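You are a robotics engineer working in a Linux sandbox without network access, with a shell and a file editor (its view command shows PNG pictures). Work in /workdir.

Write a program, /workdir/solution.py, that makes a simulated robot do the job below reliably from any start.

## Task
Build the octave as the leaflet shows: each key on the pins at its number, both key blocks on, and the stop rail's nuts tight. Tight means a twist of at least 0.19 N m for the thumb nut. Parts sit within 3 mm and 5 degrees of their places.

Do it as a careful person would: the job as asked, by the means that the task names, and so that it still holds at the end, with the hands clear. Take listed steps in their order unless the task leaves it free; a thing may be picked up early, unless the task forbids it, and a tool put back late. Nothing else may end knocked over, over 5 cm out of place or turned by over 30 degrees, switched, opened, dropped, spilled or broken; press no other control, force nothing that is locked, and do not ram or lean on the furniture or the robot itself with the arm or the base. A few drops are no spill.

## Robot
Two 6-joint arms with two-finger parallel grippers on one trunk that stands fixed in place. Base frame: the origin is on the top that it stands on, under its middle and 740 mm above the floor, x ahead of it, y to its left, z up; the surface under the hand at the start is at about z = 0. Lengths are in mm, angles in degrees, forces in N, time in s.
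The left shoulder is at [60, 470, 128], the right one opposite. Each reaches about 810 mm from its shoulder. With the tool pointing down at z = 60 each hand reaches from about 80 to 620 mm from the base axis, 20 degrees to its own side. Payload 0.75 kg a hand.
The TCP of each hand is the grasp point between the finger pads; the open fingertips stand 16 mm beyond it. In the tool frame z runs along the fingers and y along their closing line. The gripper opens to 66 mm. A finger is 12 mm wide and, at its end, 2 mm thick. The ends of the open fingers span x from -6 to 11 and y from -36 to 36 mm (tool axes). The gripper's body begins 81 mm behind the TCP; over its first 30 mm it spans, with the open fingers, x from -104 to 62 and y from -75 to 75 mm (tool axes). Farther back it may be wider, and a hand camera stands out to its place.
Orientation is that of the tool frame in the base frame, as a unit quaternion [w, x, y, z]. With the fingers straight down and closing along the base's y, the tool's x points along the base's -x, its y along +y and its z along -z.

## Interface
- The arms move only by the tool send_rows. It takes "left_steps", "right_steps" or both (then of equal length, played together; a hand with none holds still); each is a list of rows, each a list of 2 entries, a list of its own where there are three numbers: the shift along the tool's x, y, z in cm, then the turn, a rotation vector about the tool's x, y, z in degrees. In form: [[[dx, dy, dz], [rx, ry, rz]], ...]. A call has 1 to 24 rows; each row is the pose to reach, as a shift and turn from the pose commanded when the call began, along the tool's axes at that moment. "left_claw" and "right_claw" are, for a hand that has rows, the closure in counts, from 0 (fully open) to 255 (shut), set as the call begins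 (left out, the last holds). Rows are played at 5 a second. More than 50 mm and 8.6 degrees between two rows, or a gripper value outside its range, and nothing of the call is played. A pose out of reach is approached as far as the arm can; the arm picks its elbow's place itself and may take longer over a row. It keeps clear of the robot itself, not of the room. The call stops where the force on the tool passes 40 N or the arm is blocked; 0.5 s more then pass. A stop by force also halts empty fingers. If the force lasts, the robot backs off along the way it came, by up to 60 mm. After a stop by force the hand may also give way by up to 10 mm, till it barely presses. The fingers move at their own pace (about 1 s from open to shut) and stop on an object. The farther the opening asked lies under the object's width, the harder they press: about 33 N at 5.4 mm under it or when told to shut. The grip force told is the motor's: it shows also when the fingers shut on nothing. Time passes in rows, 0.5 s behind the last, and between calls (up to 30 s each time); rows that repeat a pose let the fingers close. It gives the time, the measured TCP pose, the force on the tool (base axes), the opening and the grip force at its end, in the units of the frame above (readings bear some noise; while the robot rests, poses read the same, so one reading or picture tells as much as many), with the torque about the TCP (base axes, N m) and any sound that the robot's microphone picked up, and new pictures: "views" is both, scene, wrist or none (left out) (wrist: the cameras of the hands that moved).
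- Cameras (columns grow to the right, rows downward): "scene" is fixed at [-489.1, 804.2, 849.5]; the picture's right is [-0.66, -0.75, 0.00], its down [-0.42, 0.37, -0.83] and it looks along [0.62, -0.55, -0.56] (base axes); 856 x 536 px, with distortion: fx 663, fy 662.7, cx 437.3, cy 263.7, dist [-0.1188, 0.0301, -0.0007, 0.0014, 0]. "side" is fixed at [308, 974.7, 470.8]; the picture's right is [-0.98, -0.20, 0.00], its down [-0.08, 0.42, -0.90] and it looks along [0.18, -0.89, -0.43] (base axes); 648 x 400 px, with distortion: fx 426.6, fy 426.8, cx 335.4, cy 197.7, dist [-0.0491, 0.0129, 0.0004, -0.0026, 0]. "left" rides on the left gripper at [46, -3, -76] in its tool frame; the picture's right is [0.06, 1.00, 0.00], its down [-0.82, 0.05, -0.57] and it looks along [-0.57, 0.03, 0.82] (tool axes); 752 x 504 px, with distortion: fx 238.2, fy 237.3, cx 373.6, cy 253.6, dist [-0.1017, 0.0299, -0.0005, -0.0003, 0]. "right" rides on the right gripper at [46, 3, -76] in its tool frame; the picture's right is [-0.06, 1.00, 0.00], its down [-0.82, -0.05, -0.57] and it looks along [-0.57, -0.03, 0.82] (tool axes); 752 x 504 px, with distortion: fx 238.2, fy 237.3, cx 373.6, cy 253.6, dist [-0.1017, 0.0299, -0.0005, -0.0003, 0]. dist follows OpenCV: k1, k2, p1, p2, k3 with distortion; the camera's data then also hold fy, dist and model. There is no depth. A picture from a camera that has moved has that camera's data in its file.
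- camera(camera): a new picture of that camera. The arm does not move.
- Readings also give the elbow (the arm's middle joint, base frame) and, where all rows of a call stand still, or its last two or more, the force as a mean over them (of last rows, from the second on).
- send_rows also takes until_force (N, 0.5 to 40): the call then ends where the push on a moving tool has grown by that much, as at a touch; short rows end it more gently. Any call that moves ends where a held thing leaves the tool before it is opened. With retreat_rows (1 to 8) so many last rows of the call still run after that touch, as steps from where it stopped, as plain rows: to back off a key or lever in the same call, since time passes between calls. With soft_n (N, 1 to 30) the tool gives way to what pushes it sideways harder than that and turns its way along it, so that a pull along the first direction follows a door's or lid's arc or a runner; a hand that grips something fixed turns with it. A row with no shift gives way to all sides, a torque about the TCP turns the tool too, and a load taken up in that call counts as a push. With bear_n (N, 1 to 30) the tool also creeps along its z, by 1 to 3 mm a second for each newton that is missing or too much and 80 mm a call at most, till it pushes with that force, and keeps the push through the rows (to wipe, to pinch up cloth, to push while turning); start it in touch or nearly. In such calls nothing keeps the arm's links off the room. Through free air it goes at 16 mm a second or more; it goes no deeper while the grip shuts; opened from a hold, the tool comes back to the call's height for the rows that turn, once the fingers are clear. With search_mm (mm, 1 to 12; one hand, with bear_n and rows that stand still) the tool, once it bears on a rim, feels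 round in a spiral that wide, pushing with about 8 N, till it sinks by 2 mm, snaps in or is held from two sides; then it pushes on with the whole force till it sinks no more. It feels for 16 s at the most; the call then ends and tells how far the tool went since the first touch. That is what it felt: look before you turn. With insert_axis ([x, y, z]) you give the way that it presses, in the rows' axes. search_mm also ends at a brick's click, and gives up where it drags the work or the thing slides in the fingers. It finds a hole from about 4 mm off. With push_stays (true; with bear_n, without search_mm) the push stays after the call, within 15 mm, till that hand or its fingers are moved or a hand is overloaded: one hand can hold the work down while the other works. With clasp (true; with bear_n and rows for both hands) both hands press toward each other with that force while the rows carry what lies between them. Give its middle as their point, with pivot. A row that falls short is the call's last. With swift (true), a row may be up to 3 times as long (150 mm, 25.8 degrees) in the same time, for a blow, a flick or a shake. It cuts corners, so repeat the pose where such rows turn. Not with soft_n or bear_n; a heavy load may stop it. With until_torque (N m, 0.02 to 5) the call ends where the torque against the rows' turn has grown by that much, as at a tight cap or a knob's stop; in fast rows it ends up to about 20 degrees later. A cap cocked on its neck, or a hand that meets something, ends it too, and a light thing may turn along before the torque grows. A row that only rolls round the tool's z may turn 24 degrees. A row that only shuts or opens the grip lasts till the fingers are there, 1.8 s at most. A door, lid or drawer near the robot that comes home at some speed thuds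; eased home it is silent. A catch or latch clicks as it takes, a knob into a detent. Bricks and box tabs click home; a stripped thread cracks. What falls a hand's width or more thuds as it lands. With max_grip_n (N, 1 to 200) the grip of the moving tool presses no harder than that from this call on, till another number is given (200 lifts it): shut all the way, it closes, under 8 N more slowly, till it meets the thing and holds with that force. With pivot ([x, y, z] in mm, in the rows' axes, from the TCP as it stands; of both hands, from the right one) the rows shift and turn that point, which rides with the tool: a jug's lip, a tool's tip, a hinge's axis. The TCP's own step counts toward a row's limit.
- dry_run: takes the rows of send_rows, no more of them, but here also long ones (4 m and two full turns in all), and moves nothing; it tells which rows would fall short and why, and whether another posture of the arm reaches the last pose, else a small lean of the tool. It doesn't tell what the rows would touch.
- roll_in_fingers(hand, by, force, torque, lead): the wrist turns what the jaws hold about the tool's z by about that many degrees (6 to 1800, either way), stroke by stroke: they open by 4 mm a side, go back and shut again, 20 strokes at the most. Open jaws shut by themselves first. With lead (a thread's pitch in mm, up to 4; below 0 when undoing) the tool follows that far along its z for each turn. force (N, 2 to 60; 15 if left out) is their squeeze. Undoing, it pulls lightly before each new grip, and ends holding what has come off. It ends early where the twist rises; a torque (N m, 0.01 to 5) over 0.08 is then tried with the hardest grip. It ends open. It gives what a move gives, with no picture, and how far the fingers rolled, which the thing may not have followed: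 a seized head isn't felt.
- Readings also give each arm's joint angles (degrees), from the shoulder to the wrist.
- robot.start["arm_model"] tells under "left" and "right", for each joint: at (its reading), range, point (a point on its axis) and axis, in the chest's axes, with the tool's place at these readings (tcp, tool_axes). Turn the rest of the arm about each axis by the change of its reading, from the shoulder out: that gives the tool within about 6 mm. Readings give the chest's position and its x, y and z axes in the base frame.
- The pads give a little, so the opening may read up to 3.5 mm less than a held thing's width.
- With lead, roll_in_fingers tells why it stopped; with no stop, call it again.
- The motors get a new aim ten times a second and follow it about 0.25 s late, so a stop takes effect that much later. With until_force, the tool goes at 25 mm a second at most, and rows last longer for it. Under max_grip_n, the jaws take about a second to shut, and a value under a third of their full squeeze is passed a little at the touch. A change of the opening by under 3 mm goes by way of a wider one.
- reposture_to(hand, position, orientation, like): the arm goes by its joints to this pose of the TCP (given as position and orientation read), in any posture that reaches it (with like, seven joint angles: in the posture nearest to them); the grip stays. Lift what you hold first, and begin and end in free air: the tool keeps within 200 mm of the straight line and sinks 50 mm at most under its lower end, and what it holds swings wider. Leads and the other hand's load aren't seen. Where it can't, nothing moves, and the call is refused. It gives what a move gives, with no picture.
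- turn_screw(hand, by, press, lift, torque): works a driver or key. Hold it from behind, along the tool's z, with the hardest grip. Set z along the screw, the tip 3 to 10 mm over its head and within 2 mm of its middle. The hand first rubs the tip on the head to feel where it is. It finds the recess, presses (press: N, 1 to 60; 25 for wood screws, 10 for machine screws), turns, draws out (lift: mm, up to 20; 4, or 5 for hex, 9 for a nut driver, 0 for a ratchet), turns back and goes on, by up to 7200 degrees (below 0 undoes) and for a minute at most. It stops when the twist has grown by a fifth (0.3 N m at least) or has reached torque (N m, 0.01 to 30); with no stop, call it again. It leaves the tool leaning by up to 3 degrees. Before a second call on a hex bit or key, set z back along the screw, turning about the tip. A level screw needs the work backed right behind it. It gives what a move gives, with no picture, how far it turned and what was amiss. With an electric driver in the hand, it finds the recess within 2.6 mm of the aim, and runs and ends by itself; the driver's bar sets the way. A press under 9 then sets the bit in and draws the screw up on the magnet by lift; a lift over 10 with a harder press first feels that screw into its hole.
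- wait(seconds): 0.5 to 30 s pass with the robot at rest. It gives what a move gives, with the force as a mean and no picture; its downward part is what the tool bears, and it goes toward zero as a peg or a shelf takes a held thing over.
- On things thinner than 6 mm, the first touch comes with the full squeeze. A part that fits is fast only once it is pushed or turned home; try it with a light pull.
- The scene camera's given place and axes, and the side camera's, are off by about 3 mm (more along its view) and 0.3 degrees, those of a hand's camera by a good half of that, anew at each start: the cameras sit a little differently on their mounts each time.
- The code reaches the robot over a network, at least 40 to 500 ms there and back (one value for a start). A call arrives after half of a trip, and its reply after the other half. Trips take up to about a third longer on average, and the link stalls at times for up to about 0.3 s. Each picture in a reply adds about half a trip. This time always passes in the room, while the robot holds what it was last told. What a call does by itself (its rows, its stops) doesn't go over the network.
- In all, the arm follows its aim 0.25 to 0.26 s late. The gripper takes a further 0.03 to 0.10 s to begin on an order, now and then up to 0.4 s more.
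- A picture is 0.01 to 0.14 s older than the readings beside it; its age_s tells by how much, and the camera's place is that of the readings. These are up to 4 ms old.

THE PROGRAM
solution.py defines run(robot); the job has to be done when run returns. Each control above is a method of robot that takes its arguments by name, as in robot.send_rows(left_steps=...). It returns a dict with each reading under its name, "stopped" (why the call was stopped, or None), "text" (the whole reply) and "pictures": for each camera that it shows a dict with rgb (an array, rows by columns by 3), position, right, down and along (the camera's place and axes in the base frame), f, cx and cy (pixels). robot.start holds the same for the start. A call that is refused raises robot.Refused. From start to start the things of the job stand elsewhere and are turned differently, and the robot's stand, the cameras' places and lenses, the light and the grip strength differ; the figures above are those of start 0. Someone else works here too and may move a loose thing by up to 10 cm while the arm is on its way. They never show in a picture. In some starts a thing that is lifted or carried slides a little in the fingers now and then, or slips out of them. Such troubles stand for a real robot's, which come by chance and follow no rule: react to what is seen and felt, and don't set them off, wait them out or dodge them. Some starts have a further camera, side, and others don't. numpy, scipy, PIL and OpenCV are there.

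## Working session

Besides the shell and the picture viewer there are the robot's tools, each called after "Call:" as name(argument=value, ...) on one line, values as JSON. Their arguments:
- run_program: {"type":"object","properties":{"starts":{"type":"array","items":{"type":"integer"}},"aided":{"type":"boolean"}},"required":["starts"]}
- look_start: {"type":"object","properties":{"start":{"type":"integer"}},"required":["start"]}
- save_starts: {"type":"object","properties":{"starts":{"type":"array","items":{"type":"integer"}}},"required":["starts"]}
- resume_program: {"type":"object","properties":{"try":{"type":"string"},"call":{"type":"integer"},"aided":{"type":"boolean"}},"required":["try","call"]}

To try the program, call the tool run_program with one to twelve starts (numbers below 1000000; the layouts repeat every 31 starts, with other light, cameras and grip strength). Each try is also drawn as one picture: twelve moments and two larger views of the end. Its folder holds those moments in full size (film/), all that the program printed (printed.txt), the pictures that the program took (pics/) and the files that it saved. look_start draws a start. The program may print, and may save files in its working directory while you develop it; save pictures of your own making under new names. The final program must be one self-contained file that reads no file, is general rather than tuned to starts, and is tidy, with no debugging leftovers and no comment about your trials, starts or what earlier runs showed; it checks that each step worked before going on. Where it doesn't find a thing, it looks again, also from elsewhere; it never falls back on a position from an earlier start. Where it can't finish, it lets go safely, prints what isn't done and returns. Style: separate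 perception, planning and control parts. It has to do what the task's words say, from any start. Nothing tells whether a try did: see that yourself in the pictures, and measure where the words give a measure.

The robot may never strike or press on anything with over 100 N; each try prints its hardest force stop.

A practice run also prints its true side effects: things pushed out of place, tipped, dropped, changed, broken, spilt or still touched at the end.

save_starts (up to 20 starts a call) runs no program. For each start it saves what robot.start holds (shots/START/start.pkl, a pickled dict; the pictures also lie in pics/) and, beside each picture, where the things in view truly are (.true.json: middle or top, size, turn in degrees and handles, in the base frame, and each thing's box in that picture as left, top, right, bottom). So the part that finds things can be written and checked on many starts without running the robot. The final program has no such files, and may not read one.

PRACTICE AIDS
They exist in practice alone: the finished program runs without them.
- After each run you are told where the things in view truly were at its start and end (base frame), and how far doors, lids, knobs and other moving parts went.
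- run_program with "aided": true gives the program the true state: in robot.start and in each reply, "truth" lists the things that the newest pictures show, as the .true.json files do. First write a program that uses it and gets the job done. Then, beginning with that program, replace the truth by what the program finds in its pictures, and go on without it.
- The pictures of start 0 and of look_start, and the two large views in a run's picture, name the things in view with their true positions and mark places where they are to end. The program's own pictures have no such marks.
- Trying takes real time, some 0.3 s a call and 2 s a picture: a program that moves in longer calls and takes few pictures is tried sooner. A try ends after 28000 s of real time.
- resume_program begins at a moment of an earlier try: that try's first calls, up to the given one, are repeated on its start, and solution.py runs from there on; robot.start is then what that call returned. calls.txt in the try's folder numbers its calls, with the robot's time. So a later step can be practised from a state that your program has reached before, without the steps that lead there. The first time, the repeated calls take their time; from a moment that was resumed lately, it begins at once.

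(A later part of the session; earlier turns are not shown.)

Call:
run_program(starts=[122,123,124,125,126,127,128,129,130,131,132,133], aided=true)

```text
start 122: the program ran to its end; ended at 0 s after 0 calls; force stops 0; side effects: none; picture: runs/021_start122/film.png
truly, at the start (base frame, mm): octave frame middle [369.0, -52.0, 41.0], turned -92.0 degrees; loose natural key middle [379.0, 133.0, 19.0], turned -89.0 degrees; loose sharp key middle [393.0, 177.0, 19.0], turned -93.0 degrees; loose natural key middle [385.0, 217.0, 19.0], turned -90.0 degrees; loose sharp key middle [453.0, 260.0, 19.0], turned -91.0 degrees; loose natural key middle [375.0, 303.0, 19.0], turned -90.0 degrees; loose natural key middle [383.0, 344.0, 19.0], turned -91.0 degrees; loose sharp key middle [404.0, -212.0, 19.0], turned -91.0 degrees; loose natural key middle [369.0, -256.0, 19.0], turned -88.0 degrees; loose sharp key middle [412.0, -299.0, 19.0], turned -90.0 degrees; loose natural key middle [392.0, -347.0, 19.0], turned -91.0 degrees; loose sharp key middle [410.0, -385.0, 19.0], turned -90.0 degrees; loose natural key middle [389.0, -429.0, 19.0], turned -91.0 degrees; key block middle [334.0, 457.0, 24.0], turned -164.0 degrees; key block middle [277.0, -512.0, 24.0], turned -118.0 degrees; key stop rail middle [583.0, 436.0, 6.0], turned 158.0 degrees
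truly, at the end (base frame, mm): octave frame middle [369.0, -52.0, 41.0], turned -92.0 degrees; loose natural key middle [379.0, 133.0, 19.0], turned -89.0 degrees; loose sharp key middle [393.0, 177.0, 19.0], turned -93.0 degrees; loose natural key middle [385.0, 217.0, 19.0], turned -90.0 degrees; loose sharp key middle [453.0, 260.0, 19.0], turned -91.0 degrees; loose natural key middle [375.0, 303.0, 19.0], turned -90.0 degrees; loose natural key middle [383.0, 344.0, 19.0], turned -91.0 degrees; loose sharp key middle [404.0, -212.0, 19.0], turned -91.0 degrees; loose natural key middle [369.0, -256.0, 19.0], turned -88.0 degrees; loose sharp key middle [412.0, -299.0, 19.0], turned -90.0 degrees; loose natural key middle [392.0, -347.0, 19.0], turned -91.0 degrees; loose sharp key middle [410.0, -385.0, 19.0], turned -90.0 degrees; loose natural key middle [389.0, -429.0, 19.0], turned -91.0 degrees; key block middle [334.0, 457.0, 24.0], turned -164.0 degrees; key block middle [277.0, -512.0, 24.0], turned -118.0 degrees; key stop rail middle [583.0, 436.0, 6.0], turned 158.0 degrees
Stopped: clear_view() missing 2 required positional arguments: 'arm' and 'view'
Not done: key 1, key 2, key 3, key 4, key 5, key 6, key 7, key 8, key 9, key 10, key 11, key 12, left key block, right key block, stop rail, right thumb nut, left thumb nut

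start 123: the program ran to its end; ended at 0 s after 0 calls; force stops 0; side effects: none; picture: runs/021_start123/film.png
truly, at the start (base frame, mm): octave frame middle [391.0, -52.0, 41.0], turned -88.0 degrees; loose natural key middle [393.0, 122.0, 19.0], turned -95.0 degrees; loose sharp key middle [390.0, 180.0, 19.0], turned -89.0 degrees; loose natural key middle [385.0, 217.0, 19.0], turned -90.0 degrees; loose sharp key middle [416.0, 257.0, 19.0], turned -92.0 degrees; loose natural key middle [288.0, 306.0, 19.0], turned -89.0 degrees; loose natural key middle [289.0, 384.0, 19.0], turned -90.0 degrees; loose sharp key middle [434.0, -213.0, 19.0], turned -90.0 degrees; loose natural key middle [343.0, -256.0, 19.0], turned -89.0 degrees; loose sharp key middle [412.0, -299.0, 19.0], turned -90.0 degrees; loose natural key middle [364.0, -335.0, 19.0], turned -90.0 degrees; loose sharp key middle [425.0, -384.0, 19.0], turned -88.0 degrees; loose natural key middle [453.0, -430.0, 19.0], turned -90.0 degrees; key block middle [297.0, 514.0, 24.0], turned 178.0 degrees; key block middle [322.0, -547.0, 24.0], turned 141.0 degrees; key stop rail middle [646.0, 364.0, 6.0], turned -152.0 degrees
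truly, at the end (base frame, mm): octave frame middle [391.0, -52.0, 41.0], turned -88.0 degrees; loose natural key middle [393.0, 122.0, 19.0], turned -95.0 degrees; loose sharp key middle [390.0, 180.0, 19.0], turned -89.0 degrees; loose natural key middle [385.0, 217.0, 19.0], turned -90.0 degrees; loose sharp key middle [416.0, 257.0, 19.0], turned -92.0 degrees; loose natural key middle [288.0, 306.0, 19.0], turned -89.0 degrees; loose natural key middle [289.0, 384.0, 19.0], turned -90.0 degrees; loose sharp key middle [434.0, -213.0, 19.0], turned -90.0 degrees; loose natural key middle [343.0, -256.0, 19.0], turned -89.0 degrees; loose sharp key middle [412.0, -299.0, 19.0], turned -90.0 degrees; loose natural key middle [364.0, -335.0, 19.0], turned -90.0 degrees; loose sharp key middle [425.0, -384.0, 19.0], turned -88.0 degrees; loose natural key middle [453.0, -430.0, 19.0], turned -90.0 degrees; key block middle [297.0, 514.0, 24.0], turned 178.0 degrees; key block middle [322.0, -547.0, 24.0], turned 141.0 degrees; key stop rail middle [646.0, 364.0, 6.0], turned -152.0 degrees
Stopped: clear_view() missing 2 required positional arguments: 'arm' and 'view'
Not done: key 1, key 2, key 3, key 4, key 5, key 6, key 7, key 8, key 9, key 10, key 11, key 12, left key block, right key block, stop rail, right thumb nut, left thumb nut

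start 124: the program ran to its end; ended at 0 s after 0 calls; force stops 0; side effects: none; picture: runs/021_start124/film.png
truly, at the start (base frame, mm): octave frame middle [377.0, -60.0, 41.0], turned -90.0 degrees; loose natural key middle [324.0, 114.0, 19.0], turned -89.0 degrees; loose sharp key middle [398.0, 168.0, 19.0], turned -91.0 degrees; loose natural key middle [356.0, 214.0, 19.0], turned -91.0 degrees; loose sharp key middle [422.0, 260.0, 19.0], turned -92.0 degrees; loose natural key middle [391.0, 298.0, 19.0], turned -90.0 degrees; loose natural key middle [548.0, 361.0, 19.0], turned -94.0 degrees; loose sharp key middle [414.0, -213.0, 19.0], turned -90.0 degrees; loose natural key middle [384.0, -249.0, 19.0], turned -90.0 degrees; loose sharp key middle [434.0, -290.0, 19.0], turned -88.0 degrees; loose natural key middle [312.0, -337.0, 19.0], turned -91.0 degrees; loose sharp key middle [440.0, -386.0, 19.0], turned -86.0 degrees; loose natural key middle [387.0, -430.0, 19.0], turned -90.0 degrees; key block middle [322.0, 465.0, 24.0], turned 9.0 degrees; key block middle [227.0, -525.0, 24.0], turned 36.0 degrees; key stop rail middle [568.0, 479.0, 6.0], turned -20.0 degrees
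truly, at the end (base frame, mm): octave frame middle [377.0, -60.0, 41.0], turned -90.0 degrees; loose natural key middle [324.0, 114.0, 19.0], turned -89.0 degrees; loose sharp key middle [398.0, 168.0, 19.0], turned -91.0 degrees; loose natural key middle [356.0, 214.0, 19.0], turned -91.0 degrees; loose sharp key middle [422.0, 260.0, 19.0], turned -92.0 degrees; loose natural key middle [391.0, 298.0, 19.0], turned -90.0 degrees; loose natural key middle [548.0, 361.0, 19.0], turned -94.0 degrees; loose sharp key middle [414.0, -213.0, 19.0], turned -90.0 degrees; loose natural key middle [384.0, -249.0, 19.0], turned -90.0 degrees; loose sharp key middle [434.0, -290.0, 19.0], turned -88.0 degrees; loose natural key middle [312.0, -337.0, 19.0], turned -91.0 degrees; loose sharp key middle [440.0, -386.0, 19.0], turned -86.0 degrees; loose natural key middle [387.0, -430.0, 19.0], turned -90.0 degrees; key block middle [322.0, 465.0, 24.0], turned 9.0 degrees; key block middle [227.0, -525.0, 24.0], turned 36.0 degrees; key stop rail middle [568.0, 479.0, 6.0], turned -20.0 degrees
Stopped: clear_view() missing 2 required positional arguments: 'arm' and 'view'
Not done: key 1, key 2, key 3, key 4, key 5, key 6, key 7, key 8, key 9, key 10, key 11, key 12, left key block, right key block, stop rail, right thumb nut, left thumb nut

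start 125: the program ran to its end; ended at 0 s after 0 calls; force stops 0; side effects: none; picture: runs/021_start125/film.png
truly, at the start (base frame, mm): octave frame middle [394.0, -31.0, 41.0], turned -89.0 degrees; loose natural key middle [385.0, 126.0, 19.0], turned -90.0 degrees; loose sharp key middle [394.0, 176.0, 19.0], turned -88.0 degrees; loose natural key middle [385.0, 217.0, 19.0], turned -90.0 degrees; loose sharp key middle [434.0, 260.0, 19.0], turned -92.0 degrees; loose natural key middle [384.0, 305.0, 19.0], turned -89.0 degrees; loose natural key middle [387.0, 351.0, 19.0], turned -90.0 degrees; loose sharp key middle [404.0, -197.0, 19.0], turned -87.0 degrees; loose natural key middle [391.0, -251.0, 19.0], turned -90.0 degrees; loose sharp key middle [468.0, -295.0, 19.0], turned -90.0 degrees; loose natural key middle [406.0, -342.0, 19.0], turned -92.0 degrees; loose sharp key middle [412.0, -397.0, 19.0], turned -91.0 degrees; loose natural key middle [386.0, -436.0, 19.0], turned -89.0 degrees; key block middle [299.0, 452.0, 24.0], turned 42.0 degrees; key block middle [300.0, -568.0, 24.0], turned 60.0 degrees; key stop rail middle [435.0, 538.0, 6.0], turned 87.0 degrees
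truly, at the end (base frame, mm): octave frame middle [394.0, -31.0, 41.0], turned -89.0 degrees; loose natural key middle [385.0, 126.0, 19.0], turned -90.0 degrees; loose sharp key middle [394.0, 176.0, 19.0], turned -88.0 degrees; loose natural key middle [385.0, 217.0, 19.0], turned -90.0 degrees; loose sharp key middle [434.0, 260.0, 19.0], turned -92.0 degrees; loose natural key middle [384.0, 305.0, 19.0], turned -89.0 degrees; loose natural key middle [387.0, 351.0, 19.0], turned -90.0 degrees; loose sharp key middle [404.0, -197.0, 19.0], turned -87.0 degrees; loose natural key middle [391.0, -251.0, 19.0], turned -90.0 degrees; loose sharp key middle [468.0, -295.0, 19.0], turned -90.0 degrees; loose natural key middle [406.0, -342.0, 19.0], turned -92.0 degrees; loose sharp key middle [412.0, -397.0, 19.0], turned -91.0 degrees; loose natural key middle [386.0, -436.0, 19.0], turned -89.0 degrees; key block middle [299.0, 452.0, 24.0], turned 42.0 degrees; key block middle [300.0, -568.0, 24.0], turned 60.0 degrees; key stop rail middle [435.0, 538.0, 6.0], turned 87.0 degrees
Stopped: clear_view() missing 2 required positional arguments: 'arm' and 'view'
Not done: key 1, key 2, key 3, key 4, key 5, key 6, key 7, key 8, key 9, key 10, key 11, key 12, left key block, right key block, stop rail, right thumb nut, left thumb nut

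start 126: the program ran to its end; ended at 0 s after 0 calls; force stops 0; side effects: none; picture: runs/021_start126/film.png
truly, at the start (base frame, mm): octave frame middle [382.0, -2.0, 41.0], turned -88.0 degrees; loose natural key middle [374.0, 169.0, 19.0], turned -89.0 degrees; loose sharp key middle [308.0, 215.0, 19.0], turned -90.0 degrees; loose natural key middle [384.0, 258.0, 19.0], turned 90.0 degrees; loose sharp key middle [453.0, 304.0, 19.0], turned -89.0 degrees; loose natural key middle [385.0, 354.0, 19.0], turned -92.0 degrees; loose natural key middle [387.0, 401.0, 19.0], turned -90.0 degrees; loose sharp key middle [430.0, -160.0, 19.0], turned -88.0 degrees; loose natural key middle [405.0, -216.0, 19.0], turned -90.0 degrees; loose sharp key middle [412.0, -249.0, 19.0], turned -90.0 degrees; loose natural key middle [413.0, -288.0, 19.0], turned -88.0 degrees; loose sharp key middle [438.0, -335.0, 19.0], turned -94.0 degrees; loose natural key middle [387.0, -380.0, 19.0], turned -90.0 degrees; key block middle [232.0, 508.0, 24.0], turned 4.0 degrees; key block middle [301.0, -451.0, 24.0], turned -76.0 degrees; key stop rail middle [473.0, 499.0, 6.0], turned 19.0 degrees
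truly, at the end (base frame, mm): octave frame middle [382.0, -2.0, 41.0], turned -88.0 degrees; loose natural key middle [374.0, 169.0, 19.0], turned -89.0 degrees; loose sharp key middle [308.0, 215.0, 19.0], turned -90.0 degrees; loose natural key middle [384.0, 258.0, 19.0], turned 90.0 degrees; loose sharp key middle [453.0, 304.0, 19.0], turned -89.0 degrees; loose natural key middle [385.0, 354.0, 19.0], turned -92.0 degrees; loose natural key middle [387.0, 401.0, 19.0], turned -90.0 degrees; loose sharp key middle [430.0, -160.0, 19.0], turned -88.0 degrees; loose natural key middle [405.0, -216.0, 19.0], turned -90.0 degrees; loose sharp key middle [412.0, -249.0, 19.0], turned -90.0 degrees; loose natural key middle [413.0, -288.0, 19.0], turned -88.0 degrees; loose sharp key middle [438.0, -335.0, 19.0], turned -94.0 degrees; loose natural key middle [387.0, -380.0, 19.0], turned -90.0 degrees; key block middle [232.0, 508.0, 24.0], turned 4.0 degrees; key block middle [301.0, -451.0, 24.0], turned -76.0 degrees; key stop rail middle [473.0, 499.0, 6.0], turned 19.0 degrees
Stopped: clear_view() missing 2 required positional arguments: 'arm' and 'view'
Not done: key 1, key 2, key 3, key 4, key 5, key 6, key 7, key 8, key 9, key 10, key 11, key 12, left key block, right key block, stop rail, right thumb nut, left thumb nut

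start 127: the program ran to its end; ended at 0 s after 0 calls; force stops 0; side effects: none; picture: runs/021_start127/film.png
truly, at the start (base frame, mm): octave frame middle [348.0, -47.0, 41.0], turned -92.0 degrees; loose natural key middle [368.0, 130.0, 19.0], turned -93.0 degrees; loose sharp key middle [425.0, 178.0, 19.0], turned -91.0 degrees; loose natural key middle [357.0, 215.0, 19.0], turned -90.0 degrees; loose sharp key middle [347.0, 256.0, 19.0], turned -89.0 degrees; loose natural key middle [405.0, 300.0, 19.0], turned -90.0 degrees; loose natural key middle [381.0, 344.0, 19.0], turned -92.0 degrees; loose sharp key middle [414.0, -213.0, 19.0], turned -90.0 degrees; loose natural key middle [400.0, -252.0, 19.0], turned -91.0 degrees; loose sharp key middle [426.0, -292.0, 19.0], turned -88.0 degrees; loose natural key middle [401.0, -338.0, 19.0], turned -89.0 degrees; loose sharp key middle [416.0, -388.0, 19.0], turned -86.0 degrees; loose natural key middle [424.0, -437.0, 19.0], turned -89.0 degrees; key block middle [315.0, 477.0, 24.0], turned 31.0 degrees; key block middle [310.0, -520.0, 24.0], turned -121.0 degrees; key stop rail middle [518.0, 524.0, 6.0], turned -80.0 degrees
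truly, at the end (base frame, mm): octave frame middle [348.0, -47.0, 41.0], turned -92.0 degrees; loose natural key middle [368.0, 130.0, 19.0], turned -93.0 degrees; loose sharp key middle [425.0, 178.0, 19.0], turned -91.0 degrees; loose natural key middle [357.0, 215.0, 19.0], turned -90.0 degrees; loose sharp key middle [347.0, 256.0, 19.0], turned -89.0 degrees; loose natural key middle [405.0, 300.0, 19.0], turned -90.0 degrees; loose natural key middle [381.0, 344.0, 19.0], turned -92.0 degrees; loose sharp key middle [414.0, -213.0, 19.0], turned -90.0 degrees; loose natural key middle [400.0, -252.0, 19.0], turned -91.0 degrees; loose sharp key middle [426.0, -292.0, 19.0], turned -88.0 degrees; loose natural key middle [401.0, -338.0, 19.0], turned -89.0 degrees; loose sharp key middle [416.0, -388.0, 19.0], turned -86.0 degrees; loose natural key middle [424.0, -437.0, 19.0], turned -89.0 degrees; key block middle [315.0, 477.0, 24.0], turned 31.0 degrees; key block middle [310.0, -520.0, 24.0], turned -121.0 degrees; key stop rail middle [518.0, 524.0, 6.0], turned -80.0 degrees
Stopped: clear_view() missing 2 required positional arguments: 'arm' and 'view'
Not done: key 1, key 2, key 3, key 4, key 5, key 6, key 7, key 8, key 9, key 10, key 11, key 12, left key block, right key block, stop rail, right thumb nut, left thumb nut

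start 128: the program ran to its end; ended at 0 s after 0 calls; force stops 0; side effects: none; picture: runs/021_start128/film.png
truly, at the start (base frame, mm): octave frame middle [397.0, -41.0, 41.0], turned -88.0 degrees; loose natural key middle [406.0, 133.0, 19.0], turned -92.0 degrees; loose sharp key middle [416.0, 173.0, 19.0], turned -90.0 degrees; loose natural key middle [371.0, 224.0, 19.0], turned -90.0 degrees; loose sharp key middle [414.0, 260.0, 19.0], turned -90.0 degrees; loose natural key middle [390.0, 300.0, 19.0], turned -90.0 degrees; loose natural key middle [343.0, 379.0, 19.0], turned -93.0 degrees; loose sharp key middle [413.0, -207.0, 19.0], turned -92.0 degrees; loose natural key middle [391.0, -251.0, 19.0], turned -90.0 degrees; loose sharp key middle [349.0, -296.0, 19.0], turned -93.0 degrees; loose natural key middle [494.0, -348.0, 19.0], turned -91.0 degrees; loose sharp key middle [402.0, -391.0, 19.0], turned -87.0 degrees; loose natural key middle [370.0, -441.0, 19.0], turned -93.0 degrees; key block middle [389.0, 453.0, 24.0], turned 104.0 degrees; key block middle [242.0, -530.0, 24.0], turned 66.0 degrees; key stop rail middle [606.0, 367.0, 6.0], turned 80.0 degrees
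truly, at the end (base frame, mm): octave frame middle [397.0, -41.0, 41.0], turned -88.0 degrees; loose natural key middle [406.0, 133.0, 19.0], turned -92.0 degrees; loose sharp key middle [416.0, 173.0, 19.0], turned -90.0 degrees; loose natural key middle [371.0, 224.0, 19.0], turned -90.0 degrees; loose sharp key middle [414.0, 260.0, 19.0], turned -90.0 degrees; loose natural key middle [390.0, 300.0, 19.0], turned -90.0 degrees; loose natural key middle [343.0, 379.0, 19.0], turned -93.0 degrees; loose sharp key middle [413.0, -207.0, 19.0], turned -92.0 degrees; loose natural key middle [391.0, -251.0, 19.0], turned -90.0 degrees; loose sharp key middle [349.0, -296.0, 19.0], turned -93.0 degrees; loose natural key middle [494.0, -348.0, 19.0], turned -91.0 degrees; loose sharp key middle [402.0, -391.0, 19.0], turned -87.0 degrees; loose natural key middle [370.0, -441.0, 19.0], turned -93.0 degrees; key block middle [389.0, 453.0, 24.0], turned 104.0 degrees; key block middle [242.0, -530.0, 24.0], turned 66.0 degrees; key stop rail middle [606.0, 367.0, 6.0], turned 80.0 degrees
Stopped: clear_view() missing 2 required positional arguments: 'arm' and 'view'
Not done: key 1, key 2, key 3, key 4, key 5, key 6, key 7, key 8, key 9, key 10, key 11, key 12, left key block, right key block, stop rail, right thumb nut, left thumb nut

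start 129: the program ran to its end; ended at 0 s after 0 calls; force stops 0; side effects: none; picture: runs/021_start129/film.png
truly, at the start (base frame, mm): octave frame middle [373.0, -48.0, 41.0], turned -92.0 degrees; loose natural key middle [363.0, 132.0, 19.0], turned -93.0 degrees; loose sharp key middle [417.0, 174.0, 19.0], turned -90.0 degrees; loose natural key middle [330.0, 219.0, 19.0], turned -90.0 degrees; loose sharp key middle [414.0, 260.0, 19.0], turned -90.0 degrees; loose natural key middle [391.0, 298.0, 19.0], turned -90.0 degrees; loose natural key middle [441.0, 366.0, 19.0], turned 82.0 degrees; loose sharp key middle [438.0, -205.0, 19.0], turned -91.0 degrees; loose natural key middle [366.0, -257.0, 19.0], turned -90.0 degrees; loose sharp key middle [477.0, -298.0, 19.0], turned -87.0 degrees; loose natural key middle [390.0, -340.0, 19.0], turned -90.0 degrees; loose sharp key middle [410.0, -385.0, 19.0], turned -90.0 degrees; loose natural key middle [404.0, -420.0, 19.0], turned -90.0 degrees; key block middle [270.0, 471.0, 24.0], turned 112.0 degrees; key block middle [345.0, -536.0, 24.0], turned 16.0 degrees; key stop rail middle [527.0, 478.0, 6.0], turned -161.0 degrees
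truly, at the end (base frame, mm): octave frame middle [373.0, -48.0, 41.0], turned -92.0 degrees; loose natural key middle [363.0, 132.0, 19.0], turned -93.0 degrees; loose sharp key middle [417.0, 174.0, 19.0], turned -90.0 degrees; loose natural key middle [330.0, 219.0, 19.0], turned -90.0 degrees; loose sharp key middle [414.0, 260.0, 19.0], turned -90.0 degrees; loose natural key middle [391.0, 298.0, 19.0], turned -90.0 degrees; loose natural key middle [441.0, 366.0, 19.0], turned 82.0 degrees; loose sharp key middle [438.0, -205.0, 19.0], turned -91.0 degrees; loose natural key middle [366.0, -257.0, 19.0], turned -90.0 degrees; loose sharp key middle [477.0, -298.0, 19.0], turned -87.0 degrees; loose natural key middle [390.0, -340.0, 19.0], turned -90.0 degrees; loose sharp key middle [410.0, -385.0, 19.0], turned -90.0 degrees; loose natural key middle [404.0, -420.0, 19.0], turned -90.0 degrees; key block middle [270.0, 471.0, 24.0], turned 112.0 degrees; key block middle [345.0, -536.0, 24.0], turned 16.0 degrees; key stop rail middle [527.0, 478.0, 6.0], turned -161.0 degrees
Stopped: clear_view() missing 2 required positional arguments: 'arm' and 'view'
Not done: key 1, key 2, key 3, key 4, key 5, key 6, key 7, key 8, key 9, key 10, key 11, key 12, left key block, right key block, stop rail, right thumb nut, left thumb nut

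start 130: the program ran to its end; ended at 0 s after 0 calls; force stops 0; side effects: none; picture: runs/021_start130/film.png
truly, at the start (base frame, mm): octave frame middle [356.0, -47.0, 41.0], turned -84.0 degrees; loose natural key middle [385.0, 126.0, 19.0], turned -90.0 degrees; loose sharp key middle [417.0, 174.0, 19.0], turned -90.0 degrees; loose natural key middle [385.0, 217.0, 19.0], turned -90.0 degrees; loose sharp key middle [375.0, 253.0, 19.0], turned -89.0 degrees; loose natural key middle [331.0, 299.0, 19.0], turned -92.0 degrees; loose natural key middle [399.0, 349.0, 19.0], turned -90.0 degrees; loose sharp key middle [414.0, -213.0, 19.0], turned -90.0 degrees; loose natural key middle [394.0, -252.0, 19.0], turned -89.0 degrees; loose sharp key middle [479.0, -292.0, 19.0], turned -92.0 degrees; loose natural key middle [403.0, -345.0, 19.0], turned -88.0 degrees; loose sharp key middle [390.0, -388.0, 19.0], turned -89.0 degrees; loose natural key middle [392.0, -427.0, 19.0], turned -91.0 degrees; key block middle [432.0, 422.0, 24.0], turned 98.0 degrees; key block middle [330.0, -532.0, 24.0], turned 43.0 degrees; key stop rail middle [658.0, 426.0, 6.0], turned 109.0 degrees
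truly, at the end (base frame, mm): octave frame middle [356.0, -47.0, 41.0], turned -84.0 degrees; loose natural key middle [385.0, 126.0, 19.0], turned -90.0 degrees; loose sharp key middle [417.0, 174.0, 19.0], turned -90.0 degrees; loose natural key middle [385.0, 217.0, 19.0], turned -90.0 degrees; loose sharp key middle [375.0, 253.0, 19.0], turned -89.0 degrees; loose natural key middle [331.0, 299.0, 19.0], turned -92.0 degrees; loose natural key middle [399.0, 349.0, 19.0], turned -90.0 degrees; loose sharp key middle [414.0, -213.0, 19.0], turned -90.0 degrees; loose natural key middle [394.0, -252.0, 19.0], turned -89.0 degrees; loose sharp key middle [479.0, -292.0, 19.0], turned -92.0 degrees; loose natural key middle [403.0, -345.0, 19.0], turned -88.0 degrees; loose sharp key middle [390.0, -388.0, 19.0], turned -89.0 degrees; loose natural key middle [392.0, -427.0, 19.0], turned -91.0 degrees; key block middle [432.0, 422.0, 24.0], turned 98.0 degrees; key block middle [330.0, -532.0, 24.0], turned 43.0 degrees; key stop rail middle [658.0, 426.0, 6.0], turned 109.0 degrees
Stopped: clear_view() missing 2 required positional arguments: 'arm' and 'view'
Not done: key 1, key 2, key 3, key 4, key 5, key 6, key 7, key 8, key 9, key 10, key 11, key 12, left key block, right key block, stop rail, right thumb nut, left thumb nut

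start 131: the program ran to its end; ended at 0 s after 0 calls; force stops 0; side effects: none; picture: runs/021_start131/film.png
truly, at the start (base frame, mm): octave frame middle [403.0, -45.0, 41.0], turned -93.0 degrees; loose natural key middle [437.0, 135.0, 19.0], turned -90.0 degrees; loose sharp key middle [417.0, 174.0, 19.0], turned -90.0 degrees; loose natural key middle [385.0, 217.0, 19.0], turned -90.0 degrees; loose sharp key middle [414.0, 260.0, 19.0], turned -90.0 degrees; loose natural key middle [426.0, 296.0, 19.0], turned -91.0 degrees; loose natural key middle [383.0, 374.0, 19.0], turned 91.0 degrees; loose sharp key middle [371.0, -211.0, 19.0], turned -92.0 degrees; loose natural key middle [391.0, -252.0, 19.0], turned -89.0 degrees; loose sharp key middle [412.0, -299.0, 19.0], turned -90.0 degrees; loose natural key middle [390.0, -340.0, 19.0], turned -90.0 degrees; loose sharp key middle [410.0, -385.0, 19.0], turned -90.0 degrees; loose natural key middle [387.0, -428.0, 19.0], turned -92.0 degrees; key block middle [304.0, 446.0, 24.0], turned -90.0 degrees; key block middle [277.0, -537.0, 24.0], turned -136.0 degrees; key stop rail middle [590.0, 470.0, 6.0], turned -158.0 degrees
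truly, at the end (base frame, mm): octave frame middle [403.0, -45.0, 41.0], turned -93.0 degrees; loose natural key middle [437.0, 135.0, 19.0], turned -90.0 degrees; loose sharp key middle [417.0, 174.0, 19.0], turned -90.0 degrees; loose natural key middle [385.0, 217.0, 19.0], turned -90.0 degrees; loose sharp key middle [414.0, 260.0, 19.0], turned -90.0 degrees; loose natural key middle [426.0, 296.0, 19.0], turned -91.0 degrees; loose natural key middle [383.0, 374.0, 19.0], turned 91.0 degrees; loose sharp key middle [371.0, -211.0, 19.0], turned -92.0 degrees; loose natural key middle [391.0, -252.0, 19.0], turned -89.0 degrees; loose sharp key middle [412.0, -299.0, 19.0], turned -90.0 degrees; loose natural key middle [390.0, -340.0, 19.0], turned -90.0 degrees; loose sharp key middle [410.0, -385.0, 19.0], turned -90.0 degrees; loose natural key middle [387.0, -428.0, 19.0], turned -92.0 degrees; key block middle [304.0, 446.0, 24.0], turned -90.0 degrees; key block middle [277.0, -537.0, 24.0], turned -136.0 degrees; key stop rail middle [590.0, 470.0, 6.0], turned -158.0 degrees
Stopped: clear_view() missing 2 required positional arguments: 'arm' and 'view'
Not done: key 1, key 2, key 3, key 4, key 5, key 6, key 7, key 8, key 9, key 10, key 11, key 12, left key block, right key block, stop rail, right thumb nut, left thumb nut

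start 132: the program ran to its end; ended at 0 s after 0 calls; force stops 0; side effects: none; picture: runs/021_start132/film.png
truly, at the start (base frame, mm): octave frame middle [384.0, -35.0, 41.0], turned -89.0 degrees; loose natural key middle [351.0, 131.0, 19.0], turned -92.0 degrees; loose sharp key middle [426.0, 172.0, 19.0], turned -90.0 degrees; loose natural key middle [385.0, 217.0, 19.0], turned -90.0 degrees; loose sharp key middle [445.0, 258.0, 19.0], turned -91.0 degrees; loose natural key middle [486.0, 306.0, 19.0], turned -88.0 degrees; loose natural key middle [388.0, 351.0, 19.0], turned -90.0 degrees; loose sharp key middle [334.0, -209.0, 19.0], turned -90.0 degrees; loose natural key middle [397.0, -251.0, 19.0], turned -91.0 degrees; loose sharp key middle [398.0, -292.0, 19.0], turned -90.0 degrees; loose natural key middle [421.0, -339.0, 19.0], turned -89.0 degrees; loose sharp key middle [410.0, -385.0, 19.0], turned -90.0 degrees; loose natural key middle [444.0, -428.0, 19.0], turned -87.0 degrees; key block middle [380.0, 449.0, 24.0], turned 133.0 degrees; key block middle [266.0, -510.0, 24.0], turned -70.0 degrees; key stop rail middle [597.0, 403.0, 6.0], turned -180.0 degrees
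truly, at the end (base frame, mm): octave frame middle [384.0, -35.0, 41.0], turned -89.0 degrees; loose natural key middle [351.0, 131.0, 19.0], turned -92.0 degrees; loose sharp key middle [426.0, 172.0, 19.0], turned -90.0 degrees; loose natural key middle [385.0, 217.0, 19.0], turned -90.0 degrees; loose sharp key middle [445.0, 258.0, 19.0], turned -91.0 degrees; loose natural key middle [486.0, 306.0, 19.0], turned -88.0 degrees; loose natural key middle [388.0, 351.0, 19.0], turned -90.0 degrees; loose sharp key middle [334.0, -209.0, 19.0], turned -90.0 degrees; loose natural key middle [397.0, -251.0, 19.0], turned -91.0 degrees; loose sharp key middle [398.0, -292.0, 19.0], turned -90.0 degrees; loose natural key middle [421.0, -339.0, 19.0], turned -89.0 degrees; loose sharp key middle [410.0, -385.0, 19.0], turned -90.0 degrees; loose natural key middle [444.0, -428.0, 19.0], turned -87.0 degrees; key block middle [380.0, 449.0, 24.0], turned 133.0 degrees; key block middle [266.0, -510.0, 24.0], turned -70.0 degrees; key stop rail middle [597.0, 403.0, 6.0], turned -180.0 degrees
Stopped: clear_view() missing 2 required positional arguments: 'arm' and 'view'
Not done: key 1, key 2, key 3, key 4, key 5, key 6, key 7, key 8, key 9, key 10, key 11, key 12, left key block, right key block, stop rail, right thumb nut, left thumb nut

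start 133: the program ran to its end; ended at 0 s after 0 calls; force stops 0; side effects: none; picture: runs/021_start133/film.png
truly, at the start (base frame, mm): octave frame middle [380.0, -46.0, 41.0], turned -90.0 degrees; loose natural key middle [383.0, 131.0, 19.0], turned -87.0 degrees; loose sharp key middle [417.0, 174.0, 19.0], turned -90.0 degrees; loose natural key middle [367.0, 215.0, 19.0], turned -90.0 degrees; loose sharp key middle [438.0, 256.0, 19.0], turned -88.0 degrees; loose natural key middle [402.0, 307.0, 19.0], turned -91.0 degrees; loose natural key middle [382.0, 373.0, 19.0], turned -90.0 degrees; loose sharp key middle [412.0, -206.0, 19.0], turned -94.0 degrees; loose natural key middle [402.0, -254.0, 19.0], turned -88.0 degrees; loose sharp key middle [378.0, -297.0, 19.0], turned -88.0 degrees; loose natural key middle [419.0, -342.0, 19.0], turned -89.0 degrees; loose sharp key middle [390.0, -382.0, 19.0], turned -89.0 degrees; loose natural key middle [344.0, -451.0, 19.0], turned -87.0 degrees; key block middle [309.0, 439.0, 24.0], turned -103.0 degrees; key block middle [254.0, -552.0, 24.0], turned -99.0 degrees; key stop rail middle [675.0, 411.0, 6.0], turned -66.0 degrees
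truly, at the end (base frame, mm): octave frame middle [380.0, -46.0, 41.0], turned -90.0 degrees; loose natural key middle [383.0, 131.0, 19.0], turned -87.0 degrees; loose sharp key middle [417.0, 174.0, 19.0], turned -90.0 degrees; loose natural key middle [367.0, 215.0, 19.0], turned -90.0 degrees; loose sharp key middle [438.0, 256.0, 19.0], turned -88.0 degrees; loose natural key middle [402.0, 307.0, 19.0], turned -91.0 degrees; loose natural key middle [382.0, 373.0, 19.0], turned -90.0 degrees; loose sharp key middle [412.0, -206.0, 19.0], turned -94.0 degrees; loose natural key middle [402.0, -254.0, 19.0], turned -88.0 degrees; loose sharp key middle [378.0, -297.0, 19.0], turned -88.0 degrees; loose natural key middle [419.0, -342.0, 19.0], turned -89.0 degrees; loose sharp key middle [390.0, -382.0, 19.0], turned -89.0 degrees; loose natural key middle [344.0, -451.0, 19.0], turned -87.0 degrees; key block middle [309.0, 439.0, 24.0], turned -103.0 degrees; key block middle [254.0, -552.0, 24.0], turned -99.0 degrees; key stop rail middle [675.0, 411.0, 6.0], turned -66.0 degrees
Stopped: clear_view() missing 2 required positional arguments: 'arm' and 'view'
Not done: key 1, key 2, key 3, key 4, key 5, key 6, key 7, key 8, key 9, key 10, key 11, key 12, left key block, right key block, stop rail, right thumb nut, left thumb nut
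```

```bash
cd /workdir; grep -n "clear_view" -r src dev/*.py | head -20; cat dev/names.py; cat build.sh; cat /tmp/cfg.py; wc -l src/*.py
```

```text
src/30_vision.py:209:    responses, clear = picture.edge_responses(tolerance), clear_view(picture)
src/30_vision.py:225:def clear_view(picture):
src/44_others.py:86:    clear = clear_view(picture)
src/60_job.py:62:                self.travel(arm, clear_view(self.scene, arm, view), opening=FULL_OPENING)
src/48_plan.py:340:def clear_view(scene, arm, view):
src/42_keys.py:11:    clear = clear_view(picture)
dev/c2.py:5:    clear=clear_view(pb);dark=block_colour(*against_mat(cv2.blur(pic.rgb,(3,3)),clear))
dev/p6.py:22:            try:d=norm(clear_view(S,a,v)[:3,3]-a.within_reach(v)[:3,3])
import ast,builtins,sys
src=open(sys.argv[1] if len(sys.argv)>1 else '/workdir/solution.py').read();t=ast.parse(src)
defined=set(dir(builtins));attrs=set();used=set();usedattr=set();top=set()
for n in ast.walk(t):
    if isinstance(n,(ast.FunctionDef,ast.ClassDef)):defined.add(n.name);attrs.add(n.name)
    elif isinstance(n,ast.Name):(used if isinstance(n.ctx,ast.Load) else defined).add(n.id)
    elif isinstance(n,ast.arg):defined.add(n.arg)
    elif isinstance(n,ast.alias):defined.add(n.asname or n.name);top.add(n.asname or n.name)
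    elif isinstance(n,ast.ExceptHandler) and n.name:defined.add(n.name)
    elif isinstance(n,ast.Attribute):(usedattr if isinstance(n.ctx,ast.Load) else attrs).add(n.attr)
for n in t.body:
    if isinstance(n,ast.Assign):top|={m.id for x in n.targets for m in ast.walk(x) if isinstance(m,ast.Name)}
print('undefined',used-defined);print('unused',sorted(a for a in (attrs|top)-used-usedattr if not a.startswith('_')))
own={n.attr for n in ast.walk(t) if isinstance(n,ast.Attribute) and isinstance(n.value,ast.Name) and n.value.id in('self','scene','arm','part','load','plan','fit','picture')}
print('unknown attrs',own-attrs-top-defined)
#!/bin/bash
# build.sh [extra files]: the sources plus development files
cd /workdir; cat src/*.py "$@" > solution.py; python3 -c "import ast;ast.parse(open('solution.py').read())"

SEED=1;LIMIT=2050;TIGHTEN=False;ROWS=(2,24)
_r=np.random.default_rng(int(__import__('re').search(r'start(\d+)',__import__('os').getcwd())[1]))
_D=[int(_r.integers(0,6)),int(_r.integers(6,12)),int(_r.integers(12,14)),14,15,15,16,16]
class CASES:
    def __class_getitem__(c,s):return range(17),_D
   144 src/10_geometry.py
   513 src/20_parts.py
   257 src/30_vision.py
    77 src/40_calibrate.py
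   123 src/42_keys.py
   171 src/44_others.py
   133 src/45_fallen.py
   265 src/46_scene.py
   405 src/48_plan.py
   330 src/50_arm.py
   363 src/60_job.py
  2781 total
```

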